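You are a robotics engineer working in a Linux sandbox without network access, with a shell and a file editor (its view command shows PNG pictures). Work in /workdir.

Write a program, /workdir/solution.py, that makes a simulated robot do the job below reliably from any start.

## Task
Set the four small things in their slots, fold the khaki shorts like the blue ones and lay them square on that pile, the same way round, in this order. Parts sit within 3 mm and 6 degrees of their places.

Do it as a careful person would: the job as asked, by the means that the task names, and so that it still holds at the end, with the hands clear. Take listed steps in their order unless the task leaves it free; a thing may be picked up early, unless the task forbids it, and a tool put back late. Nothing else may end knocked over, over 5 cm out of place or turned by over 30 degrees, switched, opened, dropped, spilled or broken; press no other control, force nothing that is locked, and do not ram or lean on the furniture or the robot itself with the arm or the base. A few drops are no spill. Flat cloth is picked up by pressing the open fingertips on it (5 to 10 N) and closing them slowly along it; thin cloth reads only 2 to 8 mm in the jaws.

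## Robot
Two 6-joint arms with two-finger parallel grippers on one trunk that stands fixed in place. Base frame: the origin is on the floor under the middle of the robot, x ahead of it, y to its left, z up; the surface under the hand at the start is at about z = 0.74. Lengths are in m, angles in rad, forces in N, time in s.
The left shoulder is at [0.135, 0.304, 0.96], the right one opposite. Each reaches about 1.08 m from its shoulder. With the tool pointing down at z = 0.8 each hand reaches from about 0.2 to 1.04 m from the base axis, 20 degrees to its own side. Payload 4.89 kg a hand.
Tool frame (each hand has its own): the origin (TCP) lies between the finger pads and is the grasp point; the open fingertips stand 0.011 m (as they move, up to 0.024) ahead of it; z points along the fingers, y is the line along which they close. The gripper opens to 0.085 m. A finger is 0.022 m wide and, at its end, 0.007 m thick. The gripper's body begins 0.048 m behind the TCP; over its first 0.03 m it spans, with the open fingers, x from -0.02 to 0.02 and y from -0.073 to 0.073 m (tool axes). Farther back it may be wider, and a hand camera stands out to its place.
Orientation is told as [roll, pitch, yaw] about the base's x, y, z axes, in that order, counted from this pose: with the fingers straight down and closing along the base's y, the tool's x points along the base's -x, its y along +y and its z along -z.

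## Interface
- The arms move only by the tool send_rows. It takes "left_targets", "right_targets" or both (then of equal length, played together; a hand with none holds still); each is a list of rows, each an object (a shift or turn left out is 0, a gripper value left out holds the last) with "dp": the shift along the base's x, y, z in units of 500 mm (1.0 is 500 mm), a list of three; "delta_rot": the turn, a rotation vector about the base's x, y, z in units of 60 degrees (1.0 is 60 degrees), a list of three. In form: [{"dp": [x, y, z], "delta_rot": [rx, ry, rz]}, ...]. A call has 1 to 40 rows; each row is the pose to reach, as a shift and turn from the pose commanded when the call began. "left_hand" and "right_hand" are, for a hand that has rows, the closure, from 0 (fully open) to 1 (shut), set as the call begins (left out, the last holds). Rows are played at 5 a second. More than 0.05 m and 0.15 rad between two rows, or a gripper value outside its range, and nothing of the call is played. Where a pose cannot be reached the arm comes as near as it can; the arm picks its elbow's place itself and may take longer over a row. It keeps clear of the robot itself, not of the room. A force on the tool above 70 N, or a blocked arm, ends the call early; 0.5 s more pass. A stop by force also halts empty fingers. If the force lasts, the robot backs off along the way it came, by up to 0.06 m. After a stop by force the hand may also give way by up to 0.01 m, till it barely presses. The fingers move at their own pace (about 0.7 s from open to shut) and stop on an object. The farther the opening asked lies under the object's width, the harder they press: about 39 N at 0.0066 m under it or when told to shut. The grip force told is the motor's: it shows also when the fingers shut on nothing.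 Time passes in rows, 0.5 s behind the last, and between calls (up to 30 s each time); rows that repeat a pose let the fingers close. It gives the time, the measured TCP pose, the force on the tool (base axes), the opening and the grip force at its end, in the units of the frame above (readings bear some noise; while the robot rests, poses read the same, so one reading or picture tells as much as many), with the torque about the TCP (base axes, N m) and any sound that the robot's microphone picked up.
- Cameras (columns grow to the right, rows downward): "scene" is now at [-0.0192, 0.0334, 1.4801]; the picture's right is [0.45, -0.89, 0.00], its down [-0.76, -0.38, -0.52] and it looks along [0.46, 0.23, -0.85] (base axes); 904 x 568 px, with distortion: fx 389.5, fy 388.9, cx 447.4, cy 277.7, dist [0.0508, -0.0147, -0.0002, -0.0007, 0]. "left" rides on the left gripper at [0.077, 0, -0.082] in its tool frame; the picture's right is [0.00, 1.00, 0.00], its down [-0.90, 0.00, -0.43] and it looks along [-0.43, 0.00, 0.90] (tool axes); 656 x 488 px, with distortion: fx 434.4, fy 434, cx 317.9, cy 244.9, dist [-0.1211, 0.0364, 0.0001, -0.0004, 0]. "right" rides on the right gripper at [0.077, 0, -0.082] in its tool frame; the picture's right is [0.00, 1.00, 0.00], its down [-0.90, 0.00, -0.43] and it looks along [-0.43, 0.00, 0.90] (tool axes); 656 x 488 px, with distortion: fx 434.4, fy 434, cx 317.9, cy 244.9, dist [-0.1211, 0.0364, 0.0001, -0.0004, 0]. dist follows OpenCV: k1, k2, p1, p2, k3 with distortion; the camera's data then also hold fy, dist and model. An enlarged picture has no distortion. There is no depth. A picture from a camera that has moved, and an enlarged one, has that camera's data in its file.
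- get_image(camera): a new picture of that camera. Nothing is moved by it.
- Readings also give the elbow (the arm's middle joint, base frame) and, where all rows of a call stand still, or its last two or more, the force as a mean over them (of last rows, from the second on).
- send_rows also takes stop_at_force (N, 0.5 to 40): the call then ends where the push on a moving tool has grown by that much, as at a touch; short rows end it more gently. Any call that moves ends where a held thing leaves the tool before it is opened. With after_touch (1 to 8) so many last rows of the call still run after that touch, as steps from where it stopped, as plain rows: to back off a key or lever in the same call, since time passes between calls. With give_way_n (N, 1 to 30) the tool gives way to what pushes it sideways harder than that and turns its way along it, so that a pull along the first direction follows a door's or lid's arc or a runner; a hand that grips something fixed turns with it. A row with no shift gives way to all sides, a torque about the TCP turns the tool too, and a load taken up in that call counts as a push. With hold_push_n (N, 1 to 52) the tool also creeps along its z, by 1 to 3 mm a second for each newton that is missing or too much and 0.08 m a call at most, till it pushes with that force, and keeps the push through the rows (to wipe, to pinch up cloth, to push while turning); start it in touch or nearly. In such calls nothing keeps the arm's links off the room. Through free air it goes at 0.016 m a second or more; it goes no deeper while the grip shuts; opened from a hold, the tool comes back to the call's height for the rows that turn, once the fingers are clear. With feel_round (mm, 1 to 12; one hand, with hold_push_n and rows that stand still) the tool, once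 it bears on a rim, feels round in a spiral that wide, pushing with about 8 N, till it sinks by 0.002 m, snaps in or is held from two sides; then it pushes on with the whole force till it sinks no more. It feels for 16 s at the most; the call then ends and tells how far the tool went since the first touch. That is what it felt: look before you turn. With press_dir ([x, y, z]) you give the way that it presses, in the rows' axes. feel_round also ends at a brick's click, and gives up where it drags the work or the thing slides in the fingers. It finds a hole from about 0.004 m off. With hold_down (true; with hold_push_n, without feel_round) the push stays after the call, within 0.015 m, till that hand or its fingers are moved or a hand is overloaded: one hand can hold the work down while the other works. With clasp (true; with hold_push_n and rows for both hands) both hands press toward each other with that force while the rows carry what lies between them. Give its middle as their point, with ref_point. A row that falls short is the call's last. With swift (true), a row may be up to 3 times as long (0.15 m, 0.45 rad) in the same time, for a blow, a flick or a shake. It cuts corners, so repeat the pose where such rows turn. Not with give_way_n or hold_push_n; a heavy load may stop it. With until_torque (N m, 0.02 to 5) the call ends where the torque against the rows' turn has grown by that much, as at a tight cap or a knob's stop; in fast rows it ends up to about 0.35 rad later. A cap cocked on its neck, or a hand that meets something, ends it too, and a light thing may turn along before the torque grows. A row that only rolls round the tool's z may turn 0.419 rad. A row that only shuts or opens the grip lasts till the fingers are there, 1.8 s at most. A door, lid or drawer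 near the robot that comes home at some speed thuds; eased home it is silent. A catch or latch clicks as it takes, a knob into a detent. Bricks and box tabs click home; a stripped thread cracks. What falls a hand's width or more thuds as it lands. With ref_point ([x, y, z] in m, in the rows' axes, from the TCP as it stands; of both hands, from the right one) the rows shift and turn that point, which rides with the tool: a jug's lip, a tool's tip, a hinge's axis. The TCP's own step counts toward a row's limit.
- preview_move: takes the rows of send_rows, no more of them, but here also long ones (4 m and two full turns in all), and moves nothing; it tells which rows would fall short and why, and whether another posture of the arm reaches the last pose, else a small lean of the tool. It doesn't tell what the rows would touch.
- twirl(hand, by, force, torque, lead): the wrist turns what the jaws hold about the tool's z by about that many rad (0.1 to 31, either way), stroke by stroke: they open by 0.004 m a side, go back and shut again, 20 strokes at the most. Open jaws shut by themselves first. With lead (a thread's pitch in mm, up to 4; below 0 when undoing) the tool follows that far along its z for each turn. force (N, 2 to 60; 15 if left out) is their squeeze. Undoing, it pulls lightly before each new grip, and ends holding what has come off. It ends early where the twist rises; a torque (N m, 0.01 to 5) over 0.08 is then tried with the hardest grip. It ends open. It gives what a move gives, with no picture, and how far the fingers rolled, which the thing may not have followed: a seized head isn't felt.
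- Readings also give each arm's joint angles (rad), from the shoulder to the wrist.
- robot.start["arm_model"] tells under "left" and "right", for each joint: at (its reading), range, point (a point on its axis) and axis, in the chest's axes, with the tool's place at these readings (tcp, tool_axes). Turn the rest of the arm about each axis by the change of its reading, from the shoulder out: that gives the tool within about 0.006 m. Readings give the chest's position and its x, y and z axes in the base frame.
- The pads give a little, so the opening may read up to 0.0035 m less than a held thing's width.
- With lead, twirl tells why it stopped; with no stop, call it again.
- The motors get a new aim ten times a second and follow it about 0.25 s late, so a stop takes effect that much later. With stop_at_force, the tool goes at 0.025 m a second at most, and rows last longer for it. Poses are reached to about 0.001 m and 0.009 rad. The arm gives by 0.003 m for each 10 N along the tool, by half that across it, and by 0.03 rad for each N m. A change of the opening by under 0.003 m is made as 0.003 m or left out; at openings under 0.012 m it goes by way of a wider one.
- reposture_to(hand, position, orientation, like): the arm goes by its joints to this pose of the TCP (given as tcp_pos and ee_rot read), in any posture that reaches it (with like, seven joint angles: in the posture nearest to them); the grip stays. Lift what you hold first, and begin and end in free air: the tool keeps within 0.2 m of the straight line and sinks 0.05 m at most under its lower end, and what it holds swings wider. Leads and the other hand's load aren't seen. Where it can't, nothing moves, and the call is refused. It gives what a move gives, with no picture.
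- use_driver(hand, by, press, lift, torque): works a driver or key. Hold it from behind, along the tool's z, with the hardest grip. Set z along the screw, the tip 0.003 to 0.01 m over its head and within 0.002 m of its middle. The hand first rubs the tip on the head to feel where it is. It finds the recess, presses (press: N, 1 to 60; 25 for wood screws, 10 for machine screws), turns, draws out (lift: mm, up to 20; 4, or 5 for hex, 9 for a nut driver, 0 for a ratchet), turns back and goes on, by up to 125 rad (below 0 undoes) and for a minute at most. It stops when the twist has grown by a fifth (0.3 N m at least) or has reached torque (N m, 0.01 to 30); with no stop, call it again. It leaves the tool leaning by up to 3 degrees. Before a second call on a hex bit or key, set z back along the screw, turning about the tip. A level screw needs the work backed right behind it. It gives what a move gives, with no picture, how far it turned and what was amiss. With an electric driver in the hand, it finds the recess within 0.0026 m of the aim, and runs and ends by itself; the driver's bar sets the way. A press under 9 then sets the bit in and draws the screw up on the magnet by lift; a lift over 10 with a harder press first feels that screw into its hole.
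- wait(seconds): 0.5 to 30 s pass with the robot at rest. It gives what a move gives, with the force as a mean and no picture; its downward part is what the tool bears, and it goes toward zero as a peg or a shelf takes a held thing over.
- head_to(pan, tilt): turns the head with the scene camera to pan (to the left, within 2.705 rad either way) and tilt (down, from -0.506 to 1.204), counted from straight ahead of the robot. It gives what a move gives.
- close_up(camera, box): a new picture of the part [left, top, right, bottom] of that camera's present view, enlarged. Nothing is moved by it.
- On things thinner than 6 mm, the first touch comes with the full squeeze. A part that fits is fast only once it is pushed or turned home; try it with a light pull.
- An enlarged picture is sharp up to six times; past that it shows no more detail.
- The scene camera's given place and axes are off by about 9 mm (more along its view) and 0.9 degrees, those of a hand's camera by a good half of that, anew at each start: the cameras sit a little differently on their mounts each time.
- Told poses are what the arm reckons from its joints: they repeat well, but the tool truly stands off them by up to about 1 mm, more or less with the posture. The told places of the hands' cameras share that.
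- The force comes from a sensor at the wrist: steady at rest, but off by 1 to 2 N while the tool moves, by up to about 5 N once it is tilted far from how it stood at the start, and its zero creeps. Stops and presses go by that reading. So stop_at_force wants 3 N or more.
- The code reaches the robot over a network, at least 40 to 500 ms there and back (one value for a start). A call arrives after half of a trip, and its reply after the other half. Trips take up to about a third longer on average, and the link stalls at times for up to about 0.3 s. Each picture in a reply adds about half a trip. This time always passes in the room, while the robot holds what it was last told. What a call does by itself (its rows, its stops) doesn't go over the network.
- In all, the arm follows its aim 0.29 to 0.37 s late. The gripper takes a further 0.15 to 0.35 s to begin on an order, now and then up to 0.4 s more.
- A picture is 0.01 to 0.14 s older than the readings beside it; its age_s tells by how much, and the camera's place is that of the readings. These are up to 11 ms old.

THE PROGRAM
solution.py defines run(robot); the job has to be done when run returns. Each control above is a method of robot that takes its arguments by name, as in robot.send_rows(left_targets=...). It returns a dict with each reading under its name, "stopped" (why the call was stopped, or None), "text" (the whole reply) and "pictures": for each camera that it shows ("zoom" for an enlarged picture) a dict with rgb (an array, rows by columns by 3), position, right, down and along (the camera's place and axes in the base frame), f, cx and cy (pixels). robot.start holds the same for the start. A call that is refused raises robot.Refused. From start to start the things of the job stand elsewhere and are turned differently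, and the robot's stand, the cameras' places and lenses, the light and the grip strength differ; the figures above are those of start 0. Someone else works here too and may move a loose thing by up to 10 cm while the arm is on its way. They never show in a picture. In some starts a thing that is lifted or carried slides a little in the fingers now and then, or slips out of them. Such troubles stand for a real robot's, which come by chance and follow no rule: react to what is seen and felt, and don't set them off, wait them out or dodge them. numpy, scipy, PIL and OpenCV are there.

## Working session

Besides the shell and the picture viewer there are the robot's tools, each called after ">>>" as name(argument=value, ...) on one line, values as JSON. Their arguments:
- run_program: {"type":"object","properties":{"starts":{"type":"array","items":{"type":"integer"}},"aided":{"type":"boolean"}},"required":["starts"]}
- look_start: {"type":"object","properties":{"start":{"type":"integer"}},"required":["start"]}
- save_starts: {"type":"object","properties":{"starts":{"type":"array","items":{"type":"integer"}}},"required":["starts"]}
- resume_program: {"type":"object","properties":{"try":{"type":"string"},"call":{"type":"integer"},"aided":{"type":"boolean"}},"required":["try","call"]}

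Start 0 reads:
clock: 0.0
left_tcp_pos: [0.5185, 0.5563, 1.0694]
left_ee_rot: [0.0, 0.0, 0.0]
left_force: [0.0, 0.0, 0.0]
left_torque: [0.0, 0.0, 0.0]
left_width: 0.0852
left_gripper_force: 0.1
left_joint angles: [-0.572, -0.061, 0.0, 1.819, 1.756, 1.571, -0.572]
left_elbow: [0.0419, 0.4001, 1.3839]
right_tcp_pos: [0.5607, -0.0058, 1.0062]
right_ee_rot: [0.0, 0.0, 0.0]
right_force: [0.0, 0.0, 0.0]
right_torque: [0.0, 0.0, 0.0]
right_width: 0.0852
right_gripper_force: 0.0
right_joint angles: [0.483, 0.38, 0.0, 1.464, 1.847, 1.571, 0.483]
right_elbow: [0.197, -0.34, 1.354]
chest position: [0.0001, 0.0001, 0.9599]
chest axes: [[1.0, 0.0, 0.0], [0.0, 1.0, 0.0], [0.0, 0.0, 1.0]]
head pan, tilt: [0.463, 1.025]
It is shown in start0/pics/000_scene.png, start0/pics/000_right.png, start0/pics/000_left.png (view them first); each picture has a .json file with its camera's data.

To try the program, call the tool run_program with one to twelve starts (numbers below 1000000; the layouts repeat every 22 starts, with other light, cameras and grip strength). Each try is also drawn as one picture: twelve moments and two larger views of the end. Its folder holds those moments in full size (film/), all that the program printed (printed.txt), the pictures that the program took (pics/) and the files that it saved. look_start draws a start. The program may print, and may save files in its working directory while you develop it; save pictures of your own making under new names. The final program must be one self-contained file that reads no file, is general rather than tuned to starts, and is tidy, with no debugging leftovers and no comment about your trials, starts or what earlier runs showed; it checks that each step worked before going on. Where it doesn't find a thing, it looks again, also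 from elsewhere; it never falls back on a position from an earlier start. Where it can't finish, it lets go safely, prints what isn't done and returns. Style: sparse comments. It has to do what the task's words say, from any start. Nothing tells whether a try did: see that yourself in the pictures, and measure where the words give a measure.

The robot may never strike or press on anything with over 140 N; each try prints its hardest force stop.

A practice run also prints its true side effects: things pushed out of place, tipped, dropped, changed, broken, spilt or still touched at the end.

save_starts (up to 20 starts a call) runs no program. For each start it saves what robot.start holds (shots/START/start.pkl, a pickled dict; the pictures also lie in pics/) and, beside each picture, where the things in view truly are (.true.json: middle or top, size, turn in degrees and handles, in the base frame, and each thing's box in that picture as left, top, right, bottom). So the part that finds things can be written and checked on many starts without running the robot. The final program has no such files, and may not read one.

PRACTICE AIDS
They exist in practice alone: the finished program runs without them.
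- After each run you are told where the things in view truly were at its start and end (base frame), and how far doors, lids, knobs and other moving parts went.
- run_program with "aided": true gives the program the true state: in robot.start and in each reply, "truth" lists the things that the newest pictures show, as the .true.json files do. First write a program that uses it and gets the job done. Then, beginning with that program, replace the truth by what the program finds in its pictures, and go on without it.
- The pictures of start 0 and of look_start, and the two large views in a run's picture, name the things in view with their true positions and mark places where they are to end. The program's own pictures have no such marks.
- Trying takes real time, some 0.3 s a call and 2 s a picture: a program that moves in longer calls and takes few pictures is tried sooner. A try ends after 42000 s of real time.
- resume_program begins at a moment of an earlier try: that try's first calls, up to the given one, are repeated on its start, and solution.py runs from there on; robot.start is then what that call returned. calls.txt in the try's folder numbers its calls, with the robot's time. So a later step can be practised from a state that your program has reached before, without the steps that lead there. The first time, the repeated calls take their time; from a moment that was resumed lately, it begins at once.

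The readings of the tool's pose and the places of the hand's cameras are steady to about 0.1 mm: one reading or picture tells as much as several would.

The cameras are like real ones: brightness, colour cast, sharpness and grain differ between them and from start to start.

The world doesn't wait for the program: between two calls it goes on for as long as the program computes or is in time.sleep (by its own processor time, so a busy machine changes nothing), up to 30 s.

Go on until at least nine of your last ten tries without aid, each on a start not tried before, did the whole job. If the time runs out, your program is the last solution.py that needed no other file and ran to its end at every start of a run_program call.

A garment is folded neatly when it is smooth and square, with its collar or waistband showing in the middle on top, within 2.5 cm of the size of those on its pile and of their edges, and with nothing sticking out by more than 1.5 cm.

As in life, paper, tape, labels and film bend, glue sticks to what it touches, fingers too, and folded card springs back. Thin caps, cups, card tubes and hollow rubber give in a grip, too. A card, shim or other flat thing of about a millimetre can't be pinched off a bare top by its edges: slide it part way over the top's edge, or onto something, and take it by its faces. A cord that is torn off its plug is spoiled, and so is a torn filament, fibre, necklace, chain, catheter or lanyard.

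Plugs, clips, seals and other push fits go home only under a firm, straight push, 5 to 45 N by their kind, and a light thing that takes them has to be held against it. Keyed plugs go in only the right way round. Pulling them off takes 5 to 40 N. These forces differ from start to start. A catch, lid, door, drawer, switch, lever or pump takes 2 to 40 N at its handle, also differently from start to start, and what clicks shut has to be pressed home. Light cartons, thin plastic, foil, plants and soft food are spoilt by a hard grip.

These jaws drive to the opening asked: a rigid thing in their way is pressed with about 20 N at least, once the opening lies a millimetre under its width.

```bash
cd /workdir; ls -laR . | head -50; cat start0/pics/*.json; nproc; free -g; python3 -V; pip list 2>/dev/null
```

```text
.:
total 16
drwxr-xr-x  4 agent agent 4096 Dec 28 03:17 .
drwxr-xr-x 22 root  root  4096 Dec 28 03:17 ..
drwxr-xr-x  2 agent agent 4096 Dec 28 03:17 pics
drwxr-xr-x  3 agent agent 4096 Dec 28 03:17 start0

./pics:
total 8
drwxr-xr-x 2 agent agent 4096 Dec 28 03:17 .
drwxr-xr-x 4 agent agent 4096 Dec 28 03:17 ..

./start0:
total 12
drwxr-xr-x 3 agent agent 4096 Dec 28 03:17 .
drwxr-xr-x 4 agent agent 4096 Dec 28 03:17 ..
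drwxr-xr-x 2 agent agent 4096 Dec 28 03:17 pics

./start0/pics:
total 1436
drwxr-xr-x 2 agent agent   4096 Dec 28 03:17 .
drwxr-xr-x 3 agent agent   4096 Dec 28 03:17 ..
-rw-r--r-- 1 agent agent    276 Jan  1  1970 000_left.json
-rw-r--r-- 1 agent agent 331346 Jan  1  1970 000_left.png
-rw-r--r-- 1 agent agent    274 Jan  1  1970 000_right.json
-rw-r--r-- 1 agent agent 439553 Jan  1  1970 000_right.png
-rw-r--r-- 1 agent agent    279 Jan  1  1970 000_scene.json
-rw-r--r-- 1 agent agent 674353 Jan  1  1970 000_scene.png
{"position": [0.4415, 0.5559, 1.1504], "right": [-0.0004, 1.0, -0.0011], "down": [0.9025, 0.0009, 0.4306], "along": [0.4306, -0.0008, -0.9025], "f": 434.4, "cx": 317.9, "cy": 244.9, "fy": 434.0, "dist": [-0.1211, 0.0364, 0.0001, -0.0004, 0], "model": "radial", "age_s": 0.096}{"position": [0.4839, -0.006, 1.0871], "right": [-0.0007, 1.0, -0.0006], "down": [0.902, 0.0009, 0.4317], "along": [0.4317, -0.0002, -0.902], "f": 434.4, "cx": 317.9, "cy": 244.9, "fy": 434.0, "dist": [-0.1211, 0.0364, 0.0001, -0.0004, 0], "model": "radial", "age_s": 0.086}{"position": [-0.0192, 0.0334, 1.4801], "right": [0.4466, -0.8947, 0.0], "down": [-0.7647, -0.3817, -0.5191], "along": [0.4645, 0.2318, -0.8547], "f": 389.5, "cx": 447.4, "cy": 277.7, "fy": 388.9, "dist": [0.0508, -0.0147, -0.0002, -0.0007, 0], "model": "radial", "age_s": 0.079}2
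               total        used        free      shared  buff/cache   available
Mem:               3           0           3           0           0           3
Swap:              0           0           0
Python 3.13.15
```

View /workdir/start0/pics/000_scene.png

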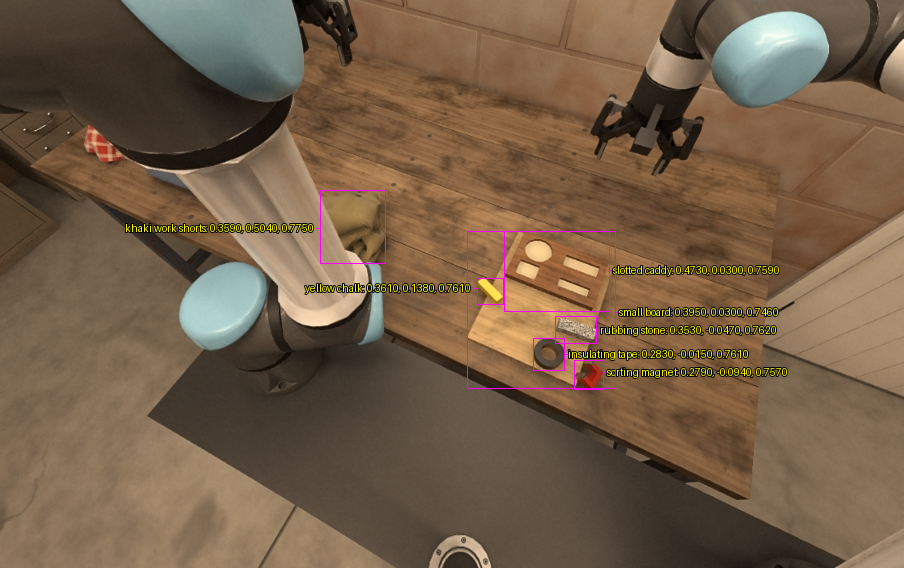

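View /workdir/start0/pics/000_right.png

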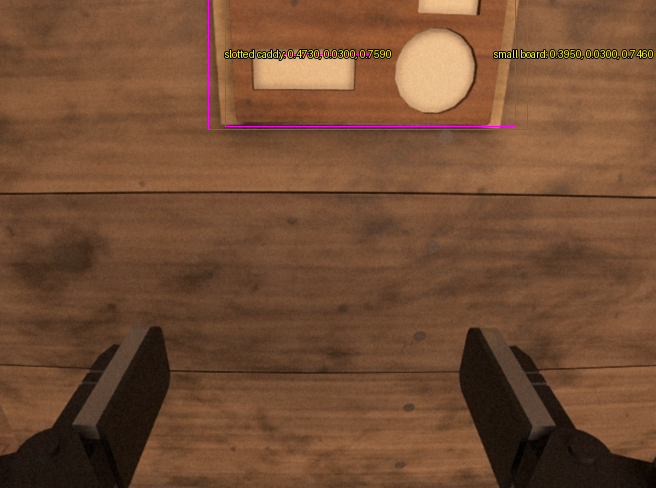

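View /workdir/start0/pics/000_left.png

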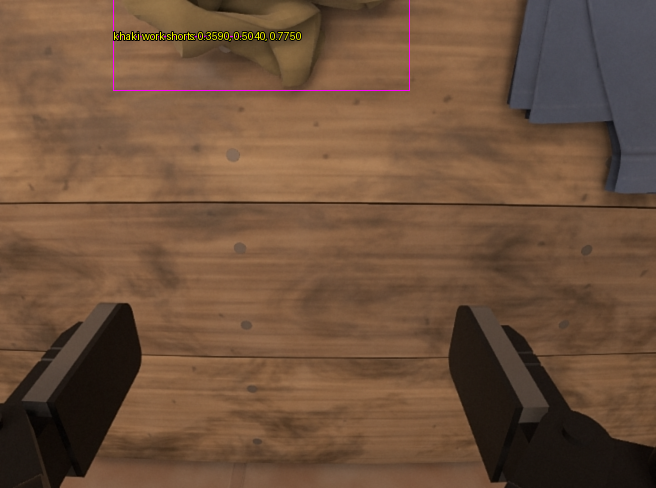

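>>> save_starts(starts=[0,1,2,3,4,5,6,7,8,9,10,11,12,13,14,15,16,17,18,19])

```text
shots/0: start.pkl, pics/000_scene.true.json, pics/000_right.true.json, pics/000_left.true.json
shots/1: start.pkl, pics/000_scene.true.json, pics/000_right.true.json, pics/000_left.true.json
shots/2: start.pkl, pics/000_scene.true.json, pics/000_right.true.json, pics/000_left.true.json
shots/3: start.pkl, pics/000_scene.true.json, pics/000_right.true.json, pics/000_left.true.json
shots/4: start.pkl, pics/000_scene.true.json, pics/000_right.true.json, pics/000_left.true.json
shots/5: start.pkl, pics/000_scene.true.json, pics/000_right.true.json, pics/000_left.true.json
shots/6: start.pkl, pics/000_scene.true.json, pics/000_right.true.json, pics/000_left.true.json
shots/7: start.pkl, pics/000_scene.true.json, pics/000_right.true.json, pics/000_left.true.json
shots/8: start.pkl, pics/000_scene.true.json, pics/000_right.true.json, pics/000_left.true.json
shots/9: start.pkl, pics/000_scene.true.json, pics/000_right.true.json, pics/000_left.true.json
shots/10: start.pkl, pics/000_scene.true.json, pics/000_right.true.json, pics/000_left.true.json
shots/11: start.pkl, pics/000_scene.true.json, pics/000_right.true.json, pics/000_left.true.json
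shots/12: start.pkl, pics/000_scene.true.json, pics/000_right.true.json, pics/000_left.true.json
shots/13: start.pkl, pics/000_scene.true.json, pics/000_right.true.json, pics/000_left.true.json
shots/14: start.pkl, pics/000_scene.true.json, pics/000_right.true.json, pics/000_left.true.json
shots/15: start.pkl, pics/000_scene.true.json, pics/000_right.true.json, pics/000_left.true.json
shots/16: start.pkl, pics/000_scene.true.json, pics/000_right.true.json, pics/000_left.true.json
shots/17: start.pkl, pics/000_scene.true.json, pics/000_right.true.json, pics/000_left.true.json
shots/18: start.pkl, pics/000_scene.true.json, pics/000_right.true.json, pics/000_left.true.json
shots/19: start.pkl, pics/000_scene.true.json, pics/000_right.true.json, pics/000_left.true.json
```

>>> look_start(start=1)

```text
clock: 0.0
left_tcp_pos: [0.6201, 0.5002, 1.0859]
left_ee_rot: [0.0, 0.0, 0.0]
left_force: [0.0, 0.0, 0.0]
left_torque: [0.0, 0.0, 0.0]
left_width: 0.0851
left_gripper_force: 0.1
left_joint angles: [-0.38, 0.145, 0.0, 1.56, 1.705, 1.571, -0.382]
left_elbow: [0.12, 0.4359, 1.381]
right_tcp_pos: [0.5603, 0.013, 1.0363]
right_ee_rot: [0.0, 0.0, 0.0]
right_force: [0.0, 0.0, 0.0]
right_torque: [0.0, 0.0, 0.0]
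right_width: 0.0851
right_gripper_force: 0.0
right_joint angles: [0.51, 0.393, 0.0, 1.368, 1.763, 1.571, 0.51]
right_elbow: [0.1991, -0.3341, 1.3531]
chest position: [-0.0001, 0.0001, 0.9599]
chest axes: [[1.0, 0.0, 0.0], [0.0, 1.0, 0.0], [0.0, 0.0, 1.0]]
head pan, tilt: [0.504, 0.948]
pictures: runs/002_start1/pics/000_scene.png, runs/002_start1/pics/000_right.png, runs/002_start1/pics/000_left.png
```

```bash
cd /workdir; for s in 0 1; do cat shots/$s/pics/000_scene.true.json; echo; done; python3 -c "
import pickle
d=pickle.load(open('shots/0/start.pkl','rb'))
for k,v in d.items():
    if k=='pictures':
        for c,p in v.items(): print(c,{a:(b if a!='rgb' else b.shape) for a,b in p.items()})
    else: print(k,v)
"; python3 -c "
import importlib
for m in 'numpy scipy cv2 PIL matplotlib torch sklearn skimage numba mujoco'.split():
    try: print(m, importlib.import_module(m).__version__)
    except Exception as e: print(m,'no')
"; which gcc g++ cc clang
```

```text
{"time_s": 0.0, "things": [{"name": "sorting magnet", "centre": [0.279, -0.094, 0.757], "size": [0.04, 0.033, 0.02], "yaw": -13.0, "tilt": 33, "foot_top_z": [0.74, 0.775], "box": [574, 360, 603, 389]}, {"name": "yellow chalk", "centre": [0.361, 0.138, 0.761], "size": [0.06, 0.018, 0.018], "yaw": 65.0, "tilt": 0, "foot_top_z": [0.752, 0.77], "box": [477, 278, 503, 304]}, {"name": "insulating tape", "centre": [0.283, -0.015, 0.761], "size": [0.056, 0.056, 0.019], "yaw": -90.0, "tilt": 0, "foot_top_z": [0.752, 0.771], "box": [533, 338, 564, 370]}, {"name": "rubbing stone", "centre": [0.353, -0.047, 0.762], "size": [0.07, 0.025, 0.02], "yaw": 94.0, "tilt": 0, "foot_top_z": [0.752, 0.772], "box": [555, 316, 596, 343]}, {"name": "khaki work shorts", "centre": [0.359, 0.504, 0.775], "corners": [[0.236, 0.557, 0.75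], [0.314, 0.397, 0.75], [0.483, 0.53, 0.758], [0.405, 0.635, 0.752]], "top_z": 0.868, "own_corners": [[0.407, 0.49, 0.741], [0.4, 0.611, 0.741], [0.291, 0.62, 0.744], [0.267, 0.472, 0.743]], "lies_open": 0.17, "neck": [0.338, 0.576, 0.741], "box": [320, 190, 385, 263]}, {"name": "slotted caddy", "centre": [0.473, 0.03, 0.759], "size": [0.19, 0.124, 0.015], "yaw": -90.0, "tilt": 0, "foot_top_z": [0.752, 0.767], "box": [504, 231, 609, 311]}, {"name": "small board", "centre": [0.395, 0.03, 0.746], "size": [0.22, 0.29, 0.012], "yaw": -90.0, "tilt": 0, "foot_top_z": [0.74, 0.752], "box": [467, 231, 615, 388]}]}
{"time_s": 0.0, "things": [{"name": "sorting magnet", "centre": [0.459, -0.03, 0.762], "size": [0.04, 0.033, 0.02], "yaw": -78.0, "tilt": 0, "foot_top_z": [0.752, 0.772], "box": [585, 329, 612, 354]}, {"name": "yellow chalk", "centre": [0.512, 0.16, 0.749], "size": [0.06, 0.018, 0.018], "yaw": -175.0, "tilt": 90, "foot_top_z": [0.74, 0.758], "box": [508, 272, 525, 299]}, {"name": "insulating tape", "centre": [0.387, -0.066, 0.761], "size": [0.056, 0.056, 0.019], "yaw": 30.0, "tilt": 0, "foot_top_z": [0.752, 0.771], "box": [589, 366, 624, 399]}, {"name": "rubbing stone", "centre": [0.396, 0.067, 0.762], "size": [0.07, 0.025, 0.02], "yaw": 42.0, "tilt": 0, "foot_top_z": [0.752, 0.772], "box": [525, 326, 552, 365]}, {"name": "khaki work shorts", "centre": [0.459, 0.504, 0.775], "corners": [[0.336, 0.557, 0.75], [0.414, 0.397, 0.75], [0.583, 0.53, 0.758], [0.505, 0.635, 0.752]], "top_z": 0.868, "own_corners": [[0.507, 0.49, 0.741], [0.5, 0.611, 0.741], [0.391, 0.62, 0.744], [0.367, 0.472, 0.743]], "lies_open": 0.17, "neck": [0.438, 0.576, 0.741], "box": [326, 199, 411, 280]}, {"name": "slotted caddy", "centre": [0.573, 0.03, 0.759], "size": [0.19, 0.124, 0.015], "yaw": -90.0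, "tilt": 0, "foot_top_z": [0.752, 0.767], "box": [533, 248, 641, 331]}, {"name": "small board", "centre": [0.495, 0.03, 0.746], "size": [0.22, 0.29, 0.012], "yaw": -90.0, "tilt": 0, "foot_top_z": [0.74, 0.752], "box": [492, 249, 647, 408]}]}
stopped None
text clock: 0.0
left_tcp_pos: [0.5185, 0.5563, 1.0694]
left_ee_rot: [0.0, 0.0, 0.0]
left_force: [0.0, 0.0, 0.0]
left_torque: [0.0, 0.0, 0.0]
left_width: 0.0852
left_gripper_force: 0.1
left_joint angles: [-0.572, -0.061, 0.0, 1.819, 1.756, 1.571, -0.572]
left_elbow: [0.0419, 0.4001, 1.3839]
right_tcp_pos: [0.5607, -0.0058, 1.0062]
right_ee_rot: [0.0, 0.0, 0.0]
right_force: [0.0, 0.0, 0.0]
right_torque: [0.0, 0.0, 0.0]
right_width: 0.0852
right_gripper_force: 0.0
right_joint angles: [0.483, 0.38, 0.0, 1.464, 1.847, 1.571, 0.483]
right_elbow: [0.197, -0.34, 1.354]
chest position: [0.0001, 0.0001, 0.9599]
chest axes: [[1.0, 0.0, 0.0], [0.0, 1.0, 0.0], [0.0, 0.0, 1.0]]
head pan, tilt: [0.463, 1.025]
clock 0.0
left_tcp_pos [0.5185, 0.5563, 1.0694]
left_ee_rot [0.0, 0.0, 0.0]
left_force [0.0, 0.0, 0.0]
left_torque [0.0, 0.0, 0.0]
left_width 0.0852
left_gripper_force 0.1
left_joint angles [-0.572, -0.061, 0.0, 1.819, 1.756, 1.571, -0.572]
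left_elbow [0.0419, 0.4001, 1.3839]
right_tcp_pos [0.5607, -0.0058, 1.0062]
right_ee_rot [0.0, 0.0, 0.0]
right_force [0.0, 0.0, 0.0]
right_torque [0.0, 0.0, 0.0]
right_width 0.0852
right_gripper_force 0.0
right_joint angles [0.483, 0.38, 0.0, 1.464, 1.847, 1.571, 0.483]
right_elbow [0.197, -0.34, 1.354]
chest position [0.0001, 0.0001, 0.9599]
chest axes [[1.0, 0.0, 0.0], [0.0, 1.0, 0.0], [0.0, 0.0, 1.0]]
head pan, tilt [0.463, 1.025]
scene {'position': array([-0.0192,  0.0334,  1.4801]), 'right': array([ 0.4466, -0.8947,  0.    ]), 'down': array([-0.7647, -0.3817, -0.5191]), 'along': array([ 0.4645,  0.2318, -0.8547]), 'f': 389.5, 'cx': 447.4, 'cy': 277.7, 'fy': 388.9, 'dist': array([ 0.0508, -0.0147, -0.0002, -0.0007,  0.    ]), 'model': 'radial', 'age_s': 0.079, 'rgb': (568, 904, 3)}
right {'position': array([ 0.4839, -0.006 ,  1.0871]), 'right': array([-7.e-04,  1.e+00, -6.e-04]), 'down': array([9.020e-01, 9.000e-04, 4.317e-01]), 'along': array([ 4.317e-01, -2.000e-04, -9.020e-01]), 'f': 434.4, 'cx': 317.9, 'cy': 244.9, 'fy': 434.0, 'dist': array([-1.211e-01,  3.640e-02,  1.000e-04, -4.000e-04,  0.000e+00]), 'model': 'radial', 'age_s': 0.086, 'rgb': (488, 656, 3)}
left {'position': array([0.4415, 0.5559, 1.1504]), 'right': array([-4.0e-04,  1.0e+00, -1.1e-03]), 'down': array([9.025e-01, 9.000e-04, 4.306e-01]), 'along': array([ 4.306e-01, -8.000e-04, -9.025e-01]), 'f': 434.4, 'cx': 317.9, 'cy': 244.9, 'fy': 434.0, 'dist': array([-1.211e-01,  3.640e-02,  1.000e-04, -4.000e-04,  0.000e+00]), 'model': 'radial', 'age_s': 0.096, 'rgb': (488, 656, 3)}
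arm_model {'left': {'at': [-0.57282, -0.06056, 0.0, 1.81793, 1.75667, 1.5708, -0.57282], 'range': [[-2.96706, 2.96706], [-1.65806, 1.95477], [0.0, 0.0], [0.03491, 2.86234], [-1.15192, 4.76475], [-2.96706, 2.96706], [-3.05433, 3.05433]], 'point': [[0.06, 0.42, 0.0], [0.1348, 0.304, 0.0], [0.1348, 0.304, 0.0], [0.0422, 0.4002, 0.4242], [0.3659, 0.6089, 0.3515], [0.4347, 0.5022, 0.3515], [0.5187, 0.5564, 0.2514]], 'axis': [[0.0, 0.0, -1.0], [-0.542, 0.8404, 0.0], [0.0, 0.0, 0.0], [-0.542, 0.8404, 0.0], [0.542, -0.8404, 0.0], [0.8404, 0.542, -0.0007], [0.0006, 0.0004, 1.0]], 'slides': [False, False, False, False, False, False, False], 'tcp': [0.5186, 0.5563, 0.1094], 'tool_axes': [[-1.0, -0.0001, 0.0006], [-0.0001, 1.0, -0.0004], [-0.0006, -0.0004, -1.0]]}, 'right': {'at': [0.48328, 0.38135, 0.0, 1.46433, 1.84638, 1.57097, 0.48311], 'range': [[-2.96706, 2.96706], [-1.65806, 1.95477], [0.0, 0.0], [0.03491, 2.86234], [-1.15192, 4.76475], [-2.96706, 2.96706], [-3.05433, 3.05433]], 'point': [[0.06, -0.42, 0.0], [-0.0041, -0.2978, 0.0], [-0.0041, -0.2978, 0.0], [0.1968, -0.3403, 0.3945], [0.5309, -0.165, 0.2881], [0.4718, -0.0525, 0.2881], [0.5605, -0.006, 0.1882]], 'axis': [[0.0, 0.0, 1.0], [-0.4647, 0.8855, 0.0], [0.0, 0.0, 0.0], [-0.4647, 0.8855, 0.0], [0.4647, -0.8855, 0.0], [-0.8855, -0.4647, -0.0007], [0.0007, 0.0002, -1.0]], 'slides': [False, False, False, False, False, False, False], 'tcp': [0.5606, -0.006, 0.0461], 'tool_axes': [[-1.0, -0.0002, -0.0007], [-0.0002, 1.0, 0.0002], [0.0007, 0.0002, -1.0]]}}
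numpy 2.3.5
scipy 1.16.1
cv2 4.12.0
PIL 12.3.0
matplotlib no
torch no
sklearn no
skimage no
numba no
mujoco 3.10.0which: no gcc in (/usr/local/sbin:/usr/local/bin:/usr/sbin:/usr/bin:/sbin:/bin)
which: no g++ in (/usr/local/sbin:/usr/local/bin:/usr/sbin:/usr/bin:/sbin:/bin)
which: no cc in (/usr/local/sbin:/usr/local/bin:/usr/sbin:/usr/bin:/sbin:/bin)
which: no clang in (/usr/local/sbin:/usr/local/bin:/usr/sbin:/usr/bin:/sbin:/bin)
```

View /workdir/runs/002_start1/pics/000_scene.png

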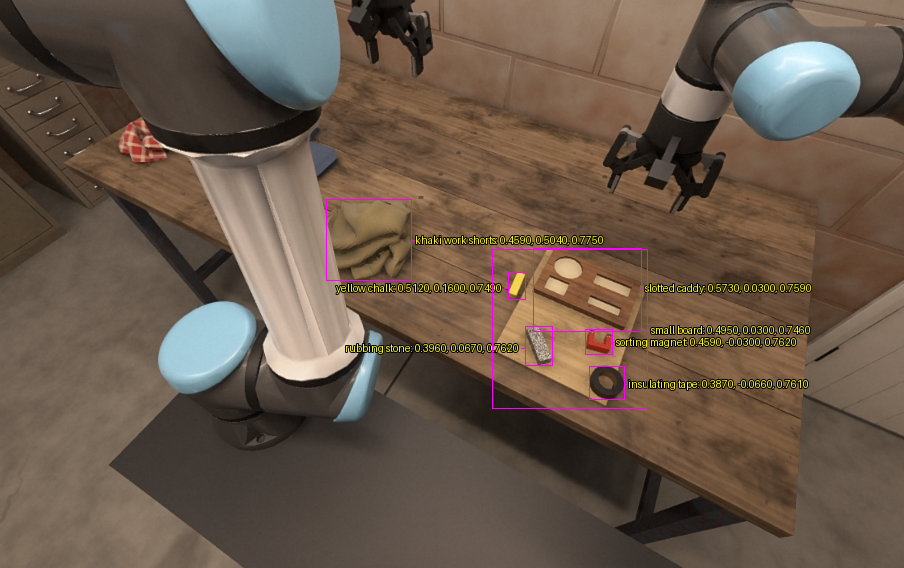

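>>> save_starts(starts=[20,21,22,23,44])

```text
shots/20: start.pkl, pics/000_scene.true.json, pics/000_right.true.json, pics/000_left.true.json
shots/21: start.pkl, pics/000_scene.true.json, pics/000_right.true.json, pics/000_left.true.json
shots/22: start.pkl, pics/000_scene.true.json, pics/000_right.true.json, pics/000_left.true.json
shots/23: start.pkl, pics/000_scene.true.json, pics/000_right.true.json, pics/000_left.true.json
shots/44: start.pkl, pics/000_scene.true.json, pics/000_right.true.json, pics/000_left.true.json
```

```bash
cd /workdir; python3 -c "
import json,pickle
for s in list(range(24))+[44]:
    print('---',s)
    seen={}
    for c in ['scene','left','right']:
        for t in json.load(open(f'shots/{s}/pics/000_{c}.true.json'))['things']:
            seen.setdefault(t['name'],t)
    for n,t in seen.items():
        t=dict(t); t.pop('box'); t.pop('name'); t.pop('size',None)
        print('  ',n,' '.join(f'{k}={v}' for k,v in t.items()))
"
python3 -c "
import cv2,numpy as np
for k in range(3):
    ims=[]
    for s in range(k*8,k*8+8):
        im=cv2.imread(f'shots/{s}/pics/000_scene.png'); cv2.putText(im,str(s),(10,550),0,1.5,(0,255,0),3); ims.append(im)
    m=np.vstack([np.hstack(ims[i:i+2]) for i in range(0,8,2)])
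    cv2.imwrite(f'pics/m{k}.jpg',m)
"
```

```text
--- 0
   sorting magnet centre=[0.279, -0.094, 0.757] yaw=-13.0 tilt=33 foot_top_z=[0.74, 0.775]
   yellow chalk centre=[0.361, 0.138, 0.761] yaw=65.0 tilt=0 foot_top_z=[0.752, 0.77]
   insulating tape centre=[0.283, -0.015, 0.761] yaw=-90.0 tilt=0 foot_top_z=[0.752, 0.771]
   rubbing stone centre=[0.353, -0.047, 0.762] yaw=94.0 tilt=0 foot_top_z=[0.752, 0.772]
   khaki work shorts centre=[0.359, 0.504, 0.775] corners=[[0.236, 0.557, 0.75], [0.314, 0.397, 0.75], [0.483, 0.53, 0.758], [0.405, 0.635, 0.752]] top_z=0.868 own_corners=[[0.407, 0.49, 0.741], [0.4, 0.611, 0.741], [0.291, 0.62, 0.744], [0.267, 0.472, 0.743]] lies_open=0.17 neck=[0.338, 0.576, 0.741]
   slotted caddy centre=[0.473, 0.03, 0.759] yaw=-90.0 tilt=0 foot_top_z=[0.752, 0.767]
   small board centre=[0.395, 0.03, 0.746] yaw=-90.0 tilt=0 foot_top_z=[0.74, 0.752]
--- 1
   sorting magnet centre=[0.459, -0.03, 0.762] yaw=-78.0 tilt=0 foot_top_z=[0.752, 0.772]
   yellow chalk centre=[0.512, 0.16, 0.749] yaw=-175.0 tilt=90 foot_top_z=[0.74, 0.758]
   insulating tape centre=[0.387, -0.066, 0.761] yaw=30.0 tilt=0 foot_top_z=[0.752, 0.771]
   rubbing stone centre=[0.396, 0.067, 0.762] yaw=42.0 tilt=0 foot_top_z=[0.752, 0.772]
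   khaki work shorts centre=[0.459, 0.504, 0.775] corners=[[0.336, 0.557, 0.75], [0.414, 0.397, 0.75], [0.583, 0.53, 0.758], [0.505, 0.635, 0.752]] top_z=0.868 own_corners=[[0.507, 0.49, 0.741], [0.5, 0.611, 0.741], [0.391, 0.62, 0.744], [0.367, 0.472, 0.743]] lies_open=0.17 neck=[0.438, 0.576, 0.741]
   slotted caddy centre=[0.573, 0.03, 0.759] yaw=-90.0 tilt=0 foot_top_z=[0.752, 0.767]
   small board centre=[0.495, 0.03, 0.746] yaw=-90.0 tilt=0 foot_top_z=[0.74, 0.752]
--- 2
   sorting magnet centre=[0.358, 0.008, 0.758] yaw=102.0 tilt=22 foot_top_z=[0.74, 0.776]
   yellow chalk centre=[0.337, 0.255, 0.757] yaw=130.0 tilt=16 foot_top_z=[0.74, 0.774]
   insulating tape centre=[0.25, 0.029, 0.759] yaw=82.0 tilt=21 foot_top_z=[0.736, 0.782]
   rubbing stone centre=[0.291, 0.135, 0.762] yaw=-146.0 tilt=0 foot_top_z=[0.752, 0.772]
   khaki work shorts centre=[0.359, 0.604, 0.775] corners=[[0.236, 0.657, 0.75], [0.314, 0.497, 0.75], [0.483, 0.63, 0.758], [0.405, 0.735, 0.752]] top_z=0.868 own_corners=[[0.407, 0.59, 0.741], [0.4, 0.711, 0.741], [0.291, 0.72, 0.744], [0.267, 0.572, 0.743]] lies_open=0.17 neck=[0.338, 0.676, 0.741]
   slotted caddy centre=[0.473, 0.13, 0.759] yaw=-90.0 tilt=0 foot_top_z=[0.752, 0.767]
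   small board centre=[0.395, 0.13, 0.746] yaw=-90.0 tilt=0 foot_top_z=[0.74, 0.752]
--- 3
   sorting magnet centre=[0.41, 0.152, 0.762] yaw=125.0 tilt=0 foot_top_z=[0.752, 0.772]
   yellow chalk centre=[0.422, 0.277, 0.761] yaw=52.0 tilt=0 foot_top_z=[0.752, 0.77]
   insulating tape centre=[0.325, 0.076, 0.761] yaw=-66.0 tilt=0 foot_top_z=[0.752, 0.771]
   rubbing stone centre=[0.322, 0.254, 0.762] yaw=99.0 tilt=0 foot_top_z=[0.752, 0.772]
   khaki work shorts centre=[0.409, 0.654, 0.775] corners=[[0.286, 0.707, 0.75], [0.364, 0.547, 0.75], [0.533, 0.68, 0.758], [0.455, 0.785, 0.752]] top_z=0.868 own_corners=[[0.457, 0.64, 0.741], [0.45, 0.761, 0.741], [0.341, 0.77, 0.744], [0.317, 0.622, 0.743]] lies_open=0.17 neck=[0.388, 0.726, 0.741]
   slotted caddy centre=[0.523, 0.18, 0.759] yaw=-90.0 tilt=0 foot_top_z=[0.752, 0.767]
   small board centre=[0.445, 0.18, 0.746] yaw=-90.0 tilt=0 foot_top_z=[0.74, 0.752]
--- 4
   sorting magnet centre=[0.652, 0.243, 0.758] yaw=-126.0 tilt=19 foot_top_z=[0.74, 0.776]
   yellow chalk centre=[0.624, 0.159, 0.749] yaw=99.0 tilt=90 foot_top_z=[0.74, 0.758]
   insulating tape centre=[0.683, 0.085, 0.761] yaw=-90.0 tilt=0 foot_top_z=[0.752, 0.771]
   rubbing stone centre=[0.753, 0.25, 0.759] yaw=154.0 tilt=20 foot_top_z=[0.74, 0.778]
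   khaki work shorts centre=[0.789, -0.128, 0.775] corners=[[0.678, -0.094, 0.75], [0.829, -0.249, 0.759], [0.925, -0.161, 0.752], [0.831, -0.001, 0.75]] top_z=0.869 own_corners=[[0.78, -0.177, 0.741], [0.901, -0.158, 0.741], [0.899, -0.049, 0.744], [0.749, -0.039, 0.743]] lies_open=0.18 neck=[0.859, -0.1, 0.741]
--- 5
   sorting magnet centre=[0.626, -0.039, 0.757] yaw=54.0 tilt=23 foot_top_z=[0.74, 0.774]
   yellow chalk centre=[0.726, 0.145, 0.761] yaw=-99.0 tilt=0 foot_top_z=[0.752, 0.77]
   insulating tape centre=[0.633, 0.035, 0.761] yaw=-90.0 tilt=0 foot_top_z=[0.752, 0.771]
   rubbing stone centre=[0.611, 0.13, 0.762] yaw=-24.0 tilt=0 foot_top_z=[0.752, 0.772]
   khaki work shorts centre=[0.709, 0.554, 0.775] corners=[[0.586, 0.607, 0.75], [0.664, 0.448, 0.75], [0.832, 0.581, 0.758], [0.755, 0.685, 0.752]] top_z=0.868 own_corners=[[0.757, 0.54, 0.741], [0.749, 0.661, 0.741], [0.641, 0.671, 0.744], [0.617, 0.522, 0.743]] lies_open=0.17 neck=[0.687, 0.626, 0.741]
   small board centre=[0.745, 0.08, 0.746] yaw=-90.0 tilt=0 foot_top_z=[0.74, 0.752]
   slotted caddy centre=[0.823, 0.08, 0.759] yaw=-90.0 tilt=0 foot_top_z=[0.752, 0.767]
--- 6
   sorting magnet centre=[0.404, 0.103, 0.762] yaw=-172.0 tilt=0 foot_top_z=[0.752, 0.772]
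   yellow chalk centre=[0.443, 0.2, 0.758] yaw=84.0 tilt=18 foot_top_z=[0.74, 0.776]
   insulating tape centre=[0.397, -0.02, 0.761] yaw=-170.0 tilt=0 foot_top_z=[0.752, 0.771]
   rubbing stone centre=[0.373, 0.161, 0.762] yaw=154.0 tilt=0 foot_top_z=[0.752, 0.772]
   khaki work shorts centre=[0.461, 0.596, 0.775] corners=[[0.337, 0.57, 0.758], [0.415, 0.465, 0.752], [0.584, 0.543, 0.75], [0.506, 0.703, 0.75]] top_z=0.868 own_corners=[[0.413, 0.61, 0.741], [0.42, 0.489, 0.741], [0.529, 0.48, 0.744], [0.553, 0.628, 0.743]] lies_open=0.17 neck=[0.482, 0.524, 0.741]
   slotted caddy centre=[0.573, 0.08, 0.759] yaw=-90.0 tilt=0 foot_top_z=[0.752, 0.767]
   small board centre=[0.495, 0.08, 0.746] yaw=-90.0 tilt=0 foot_top_z=[0.74, 0.752]
--- 7
   sorting magnet centre=[0.326, 0.054, 0.762] yaw=11.0 tilt=0 foot_top_z=[0.752, 0.772]
   yellow chalk centre=[0.428, 0.104, 0.761] yaw=-73.0 tilt=0 foot_top_z=[0.752, 0.77]
   insulating tape centre=[0.322, -0.014, 0.761] yaw=-107.0 tilt=0 foot_top_z=[0.752, 0.771]
   rubbing stone centre=[0.309, 0.162, 0.762] yaw=-3.0 tilt=0 foot_top_z=[0.752, 0.772]
   khaki work shorts centre=[0.409, 0.554, 0.775] corners=[[0.286, 0.607, 0.75], [0.364, 0.447, 0.75], [0.533, 0.58, 0.758], [0.455, 0.685, 0.752]] top_z=0.868 own_corners=[[0.457, 0.54, 0.741], [0.45, 0.661, 0.741], [0.341, 0.67, 0.744], [0.317, 0.522, 0.743]] lies_open=0.17 neck=[0.388, 0.626, 0.741]
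   slotted caddy centre=[0.523, 0.08, 0.759] yaw=-90.0 tilt=0 foot_top_z=[0.752, 0.767]
   small board centre=[0.445, 0.08, 0.746] yaw=-90.0 tilt=0 foot_top_z=[0.74, 0.752]
--- 8
   sorting magnet centre=[0.326, 0.186, 0.762] yaw=-167.0 tilt=0 foot_top_z=[0.752, 0.772]
   yellow chalk centre=[0.43, 0.176, 0.761] yaw=-81.0 tilt=0 foot_top_z=[0.752, 0.77]
   insulating tape centre=[0.303, 0.074, 0.761] yaw=113.0 tilt=0 foot_top_z=[0.752, 0.771]
   rubbing stone centre=[0.304, -0.045, 0.755] yaw=-10.0 tilt=32 foot_top_z=[0.74, 0.77]
   khaki work shorts centre=[0.409, 0.554, 0.775] corners=[[0.286, 0.607, 0.75], [0.364, 0.447, 0.75], [0.533, 0.58, 0.758], [0.455, 0.685, 0.752]] top_z=0.868 own_corners=[[0.457, 0.54, 0.741], [0.45, 0.661, 0.741], [0.341, 0.67, 0.744], [0.317, 0.522, 0.743]] lies_open=0.17 neck=[0.388, 0.626, 0.741]
   slotted caddy centre=[0.523, 0.08, 0.759] yaw=-90.0 tilt=0 foot_top_z=[0.752, 0.767]
   small board centre=[0.445, 0.08, 0.746] yaw=-90.0 tilt=0 foot_top_z=[0.74, 0.752]
--- 9
   sorting magnet centre=[0.368, 0.03, 0.762] yaw=116.0 tilt=0 foot_top_z=[0.752, 0.772]
   yellow chalk centre=[0.366, 0.207, 0.761] yaw=127.0 tilt=0 foot_top_z=[0.752, 0.77]
   insulating tape centre=[0.243, 0.035, 0.759] yaw=103.0 tilt=21 foot_top_z=[0.739, 0.779]
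   rubbing stone centre=[0.268, 0.216, 0.762] yaw=-131.0 tilt=0 foot_top_z=[0.752, 0.772]
   khaki work shorts centre=[0.322, -0.149, 0.775] corners=[[0.213, -0.107, 0.749], [0.353, -0.273, 0.759], [0.456, -0.193, 0.752], [0.373, -0.026, 0.75]] top_z=0.869 own_corners=[[0.31, -0.198, 0.741], [0.431, -0.188, 0.741], [0.438, -0.079, 0.744], [0.289, -0.058, 0.743]] lies_open=0.18 neck=[0.394, -0.127, 0.741]
   slotted caddy centre=[0.473, 0.13, 0.759] yaw=-90.0 tilt=0 foot_top_z=[0.752, 0.767]
   small board centre=[0.395, 0.13, 0.746] yaw=-90.0 tilt=0 foot_top_z=[0.74, 0.752]
--- 10
   sorting magnet centre=[0.467, 0.021, 0.762] yaw=-177.0 tilt=0 foot_top_z=[0.752, 0.772]
   yellow chalk centre=[0.459, 0.18, 0.761] yaw=-98.0 tilt=0 foot_top_z=[0.752, 0.77]
   insulating tape centre=[0.427, 0.093, 0.761] yaw=-18.0 tilt=0 foot_top_z=[0.752, 0.771]
   rubbing stone centre=[0.364, 0.267, 0.752] yaw=-180.0 tilt=90 foot_top_z=[0.74, 0.765]
   khaki work shorts centre=[0.459, 0.604, 0.775] corners=[[0.336, 0.657, 0.75], [0.414, 0.497, 0.75], [0.582, 0.631, 0.758], [0.505, 0.735, 0.752]] top_z=0.868 own_corners=[[0.507, 0.59, 0.741], [0.499, 0.711, 0.741], [0.391, 0.721, 0.744], [0.367, 0.572, 0.743]] lies_open=0.17 neck=[0.437, 0.676, 0.741]
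   small board centre=[0.495, 0.13, 0.746] yaw=-90.0 tilt=0 foot_top_z=[0.74, 0.752]
   slotted caddy centre=[0.573, 0.13, 0.759] yaw=-90.0 tilt=0 foot_top_z=[0.752, 0.767]
--- 11
   sorting magnet centre=[0.341, -0.044, 0.757] yaw=94.0 tilt=23 foot_top_z=[0.74, 0.774]
   yellow chalk centre=[0.409, 0.13, 0.761] yaw=-98.0 tilt=0 foot_top_z=[0.752, 0.77]
   insulating tape centre=[0.315, 0.182, 0.761] yaw=-6.0 tilt=0 foot_top_z=[0.752, 0.771]
   rubbing stone centre=[0.314, 0.11, 0.762] yaw=6.0 tilt=0 foot_top_z=[0.752, 0.772]
   khaki work shorts centre=[0.411, 0.596, 0.775] corners=[[0.287, 0.57, 0.758], [0.364, 0.465, 0.752], [0.533, 0.543, 0.75], [0.455, 0.703, 0.75]] top_z=0.868 own_corners=[[0.363, 0.61, 0.741], [0.37, 0.489, 0.741], [0.479, 0.48, 0.744], [0.503, 0.628, 0.743]] lies_open=0.17 neck=[0.432, 0.524, 0.741]
   slotted caddy centre=[0.523, 0.08, 0.759] yaw=-90.0 tilt=0 foot_top_z=[0.752, 0.767]
   small board centre=[0.445, 0.08, 0.746] yaw=-90.0 tilt=0 foot_top_z=[0.74, 0.752]
--- 12
   sorting magnet centre=[0.796, -0.01, 0.762] yaw=-12.0 tilt=0 foot_top_z=[0.752, 0.772]
   yellow chalk centre=[0.826, 0.063, 0.761] yaw=72.0 tilt=0 foot_top_z=[0.752, 0.77]
   insulating tape centre=[0.712, 0.004, 0.761] yaw=-136.0 tilt=0 foot_top_z=[0.752, 0.771]
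   rubbing stone centre=[0.705, 0.133, 0.762] yaw=133.0 tilt=0 foot_top_z=[0.752, 0.772]
   khaki work shorts centre=[0.782, -0.186, 0.775] corners=[[0.674, -0.142, 0.75], [0.81, -0.31, 0.759], [0.914, -0.231, 0.752], [0.834, -0.063, 0.75]] top_z=0.869 own_corners=[[0.768, -0.234, 0.741], [0.89, -0.225, 0.741], [0.898, -0.117, 0.744], [0.749, -0.094, 0.743]] lies_open=0.17 neck=[0.853, -0.164, 0.741]
   small board centre=[0.845, 0.08, 0.746] yaw=-90.0 tilt=0 foot_top_z=[0.74, 0.752]
--- 13
   sorting magnet centre=[0.369, 0.015, 0.761] yaw=46.0 tilt=27 foot_top_z=[0.74, 0.781]
   yellow chalk centre=[0.359, 0.18, 0.761] yaw=-98.0 tilt=0 foot_top_z=[0.752, 0.77]
   insulating tape centre=[0.283, 0.085, 0.761] yaw=-90.0 tilt=0 foot_top_z=[0.752, 0.771]
   rubbing stone centre=[0.251, 0.173, 0.762] yaw=-125.0 tilt=0 foot_top_z=[0.752, 0.772]
   khaki work shorts centre=[0.359, 0.604, 0.775] corners=[[0.236, 0.657, 0.75], [0.314, 0.497, 0.75], [0.483, 0.63, 0.758], [0.405, 0.735, 0.752]] top_z=0.868 own_corners=[[0.407, 0.59, 0.741], [0.4, 0.711, 0.741], [0.291, 0.72, 0.744], [0.267, 0.572, 0.743]] lies_open=0.17 neck=[0.338, 0.676, 0.741]
   slotted caddy centre=[0.473, 0.13, 0.759] yaw=-90.0 tilt=0 foot_top_z=[0.752, 0.767]
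   small board centre=[0.395, 0.13, 0.746] yaw=-90.0 tilt=0 foot_top_z=[0.74, 0.752]
--- 14
   sorting magnet centre=[0.447, 0.353, 0.757] yaw=-14.0 tilt=23 foot_top_z=[0.74, 0.775]
   yellow chalk centre=[0.393, 0.252, 0.761] yaw=15.0 tilt=0 foot_top_z=[0.752, 0.77]
   insulating tape centre=[0.444, 0.134, 0.761] yaw=-164.0 tilt=0 foot_top_z=[0.752, 0.771]
   rubbing stone centre=[0.361, 0.353, 0.759] yaw=-137.0 tilt=16 foot_top_z=[0.74, 0.777]Traceback (most recent call last):
  File "<string>", line 10, in <module>
    t=dict(t); t.pop('box'); t.pop('name'); t.pop('size',None)
               ~~~~~^^^^^^^
KeyError: 'box'
```

```bash
cd /workdir; python3 -c "
import json,pickle
for s in list(range(14,24))+[44]:
    print('---',s)
    seen={}
    for c in ['scene','left','right']:
        for t in json.load(open(f'shots/{s}/pics/000_{c}.true.json'))['things']:
            seen.setdefault(t['name'],t)
    for n,t in seen.items():
        t=dict(t); t.pop('box',None); t.pop('name'); t.pop('corners',None);t.pop('foot_top_z',None)
        if 'shorts' not in n and 'pile' not in n: t.pop('size',None)
        print('  ',n,' '.join(f'{k}={v}' for k,v in t.items()))
"
```

```text
--- 14
   sorting magnet centre=[0.447, 0.353, 0.757] yaw=-14.0 tilt=23
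   yellow chalk centre=[0.393, 0.252, 0.761] yaw=15.0 tilt=0
   insulating tape centre=[0.444, 0.134, 0.761] yaw=-164.0 tilt=0
   rubbing stone centre=[0.361, 0.353, 0.759] yaw=-137.0 tilt=16
   khaki work shorts centre=[0.459, 0.704, 0.775] top_z=0.868 own_corners=[[0.507, 0.69, 0.741], [0.5, 0.811, 0.741], [0.391, 0.82, 0.744], [0.367, 0.672, 0.743]] lies_open=0.17 neck=[0.438, 0.776, 0.741]
   slotted caddy centre=[0.573, 0.23, 0.759] yaw=-90.0 tilt=0
   small board centre=[0.495, 0.23, 0.746] yaw=-90.0 tilt=0
--- 15
   sorting magnet centre=[0.755, 0.127, 0.762] yaw=-84.0 tilt=0
   yellow chalk centre=[0.809, 0.13, 0.761] yaw=-98.0 tilt=0
   insulating tape centre=[0.709, 0.031, 0.761] yaw=-36.0 tilt=0
   rubbing stone centre=[0.667, 0.145, 0.752] yaw=-85.0 tilt=90
   khaki work shorts centre=[0.798, -0.177, 0.775] top_z=0.869 own_corners=[[0.783, -0.225, 0.741], [0.905, -0.221, 0.741], [0.917, -0.113, 0.744], [0.77, -0.084, 0.743]] lies_open=0.17 neck=[0.871, -0.158, 0.741]
   small board centre=[0.845, 0.08, 0.746] yaw=-90.0 tilt=0
--- 16
   sorting magnet centre=[0.64, 0.038, 0.762] yaw=-47.0 tilt=0
   yellow chalk centre=[0.616, 0.214, 0.749] yaw=21.0 tilt=90
   insulating tape centre=[0.646, 0.115, 0.761] yaw=69.0 tilt=0
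   rubbing stone centre=[0.707, 0.214, 0.752] yaw=-5.0 tilt=90
   khaki work shorts centre=[0.697, -0.192, 0.775] top_z=0.869 own_corners=[[0.688, -0.241, 0.741], [0.809, -0.222, 0.741], [0.807, -0.114, 0.744], [0.658, -0.103, 0.743]] lies_open=0.18 neck=[0.767, -0.164, 0.741]
   small board centre=[0.745, 0.08, 0.746] yaw=-90.0 tilt=0
--- 17
   sorting magnet centre=[0.392, -0.061, 0.756] yaw=-3.0 tilt=90
   yellow chalk centre=[0.461, 0.172, 0.761] yaw=-94.0 tilt=0
   insulating tape centre=[0.444, 0.079, 0.761] yaw=126.0 tilt=0
   rubbing stone centre=[0.352, 0.164, 0.762] yaw=-18.0 tilt=0
   khaki work shorts centre=[0.461, 0.596, 0.775] top_z=0.868 own_corners=[[0.413, 0.61, 0.741], [0.42, 0.489, 0.741], [0.529, 0.48, 0.744], [0.553, 0.628, 0.743]] lies_open=0.17 neck=[0.482, 0.524, 0.741]
   slotted caddy centre=[0.573, 0.08, 0.759] yaw=-90.0 tilt=0
   small board centre=[0.495, 0.08, 0.746] yaw=-90.0 tilt=0
--- 18
   sorting magnet centre=[0.48, 0.025, 0.762] yaw=-84.0 tilt=0
   yellow chalk centre=[0.327, 0.138, 0.749] yaw=-90.0 tilt=90
   insulating tape centre=[0.341, 0.034, 0.758] yaw=1.0 tilt=20
   rubbing stone centre=[0.406, 0.139, 0.762] yaw=169.0 tilt=0
   khaki work shorts centre=[0.459, 0.604, 0.775] top_z=0.868 own_corners=[[0.507, 0.59, 0.741], [0.5, 0.711, 0.741], [0.391, 0.72, 0.744], [0.367, 0.572, 0.743]] lies_open=0.17 neck=[0.438, 0.676, 0.741]
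   slotted caddy centre=[0.573, 0.13, 0.759] yaw=-90.0 tilt=0
   small board centre=[0.495, 0.13, 0.746] yaw=-90.0 tilt=0
--- 19
   sorting magnet centre=[0.409, 0.02, 0.762] yaw=-78.0 tilt=0
   yellow chalk centre=[0.405, 0.184, 0.761] yaw=-21.0 tilt=0
   insulating tape centre=[0.359, 0.108, 0.761] yaw=62.0 tilt=0
   rubbing stone centre=[0.315, 0.2, 0.76] yaw=52.0 tilt=16
   khaki work shorts centre=[0.381, -0.189, 0.775] top_z=0.869 own_corners=[[0.373, -0.238, 0.741], [0.493, -0.216, 0.741], [0.49, -0.108, 0.744], [0.34, -0.1, 0.743]] lies_open=0.18 neck=[0.451, -0.159, 0.741]
   slotted caddy centre=[0.523, 0.08, 0.759] yaw=-90.0 tilt=0
   small board centre=[0.445, 0.08, 0.746] yaw=-90.0 tilt=0
--- 20
   sorting magnet centre=[0.346, -0.059, 0.756] yaw=15.0 tilt=90
   yellow chalk centre=[0.4, 0.179, 0.761] yaw=-121.0 tilt=0
   insulating tape centre=[0.385, 0.043, 0.761] yaw=-73.0 tilt=0
   rubbing stone centre=[0.309, 0.13, 0.762] yaw=-84.0 tilt=0
   khaki work shorts centre=[0.411, 0.596, 0.775] top_z=0.868 own_corners=[[0.363, 0.61, 0.741], [0.37, 0.489, 0.741], [0.479, 0.48, 0.744], [0.503, 0.628, 0.743]] lies_open=0.17 neck=[0.432, 0.524, 0.741]
   slotted caddy centre=[0.523, 0.08, 0.759] yaw=-90.0 tilt=0
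   small board centre=[0.445, 0.08, 0.746] yaw=-90.0 tilt=0
--- 21
   sorting magnet centre=[0.42, 0.18, 0.762] yaw=-127.0 tilt=0
   yellow chalk centre=[0.407, 0.301, 0.758] yaw=-43.0 tilt=20
   insulating tape centre=[0.368, 0.102, 0.761] yaw=-10.0 tilt=0
   rubbing stone centre=[0.324, 0.303, 0.758] yaw=-157.0 tilt=20
   khaki work shorts centre=[0.396, -0.078, 0.775] top_z=0.869 own_corners=[[0.385, -0.127, 0.741], [0.506, -0.114, 0.741], [0.51, -0.005, 0.744], [0.361, 0.013, 0.743]] lies_open=0.18 neck=[0.468, -0.053, 0.741]
   slotted caddy centre=[0.523, 0.18, 0.759] yaw=-90.0 tilt=0
   small board centre=[0.445, 0.18, 0.746] yaw=-90.0 tilt=0
--- 22
   sorting magnet centre=[0.279, -0.094, 0.757] yaw=-13.0 tilt=33
   yellow chalk centre=[0.361, 0.138, 0.761] yaw=65.0 tilt=0
   insulating tape centre=[0.283, -0.015, 0.761] yaw=-90.0 tilt=0
   rubbing stone centre=[0.353, -0.047, 0.762] yaw=94.0 tilt=0
   khaki work shorts centre=[0.359, 0.504, 0.775] top_z=0.868 own_corners=[[0.407, 0.49, 0.741], [0.4, 0.611, 0.741], [0.291, 0.62, 0.744], [0.267, 0.472, 0.743]] lies_open=0.17 neck=[0.338, 0.576, 0.741]
   slotted caddy centre=[0.473, 0.03, 0.759] yaw=-90.0 tilt=0
   small board centre=[0.395, 0.03, 0.746] yaw=-90.0 tilt=0
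--- 23
   sorting magnet centre=[0.459, -0.03, 0.762] yaw=-78.0 tilt=0
   yellow chalk centre=[0.512, 0.16, 0.749] yaw=-175.0 tilt=90
   insulating tape centre=[0.387, -0.066, 0.761] yaw=30.0 tilt=0
   rubbing stone centre=[0.396, 0.067, 0.762] yaw=42.0 tilt=0
   khaki work shorts centre=[0.459, 0.504, 0.775] top_z=0.868 own_corners=[[0.507, 0.49, 0.741], [0.5, 0.611, 0.741], [0.391, 0.62, 0.744], [0.367, 0.472, 0.743]] lies_open=0.17 neck=[0.438, 0.576, 0.741]
   slotted caddy centre=[0.573, 0.03, 0.759] yaw=-90.0 tilt=0
   small board centre=[0.495, 0.03, 0.746] yaw=-90.0 tilt=0
--- 44
   sorting magnet centre=[0.279, -0.094, 0.757] yaw=-13.0 tilt=33
   yellow chalk centre=[0.361, 0.138, 0.761] yaw=65.0 tilt=0
   insulating tape centre=[0.283, -0.015, 0.761] yaw=-90.0 tilt=0
   rubbing stone centre=[0.353, -0.047, 0.762] yaw=94.0 tilt=0
   khaki work shorts centre=[0.359, 0.504, 0.775] top_z=0.868 own_corners=[[0.407, 0.49, 0.741], [0.4, 0.611, 0.741], [0.291, 0.62, 0.744], [0.267, 0.472, 0.743]] lies_open=0.17 neck=[0.338, 0.576, 0.741]
   slotted caddy centre=[0.473, 0.03, 0.759] yaw=-90.0 tilt=0
   small board centre=[0.395, 0.03, 0.746] yaw=-90.0 tilt=0
   folded work shorts centre=[0.44, 0.884, 0.764] size=[0.317, 0.278, 0.016] yaw=-86.0 tilt=0
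```

View /workdir/pics/m0.jpg

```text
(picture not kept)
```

View /workdir/pics/m1.jpg

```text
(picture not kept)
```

View /workdir/pics/m2.jpg

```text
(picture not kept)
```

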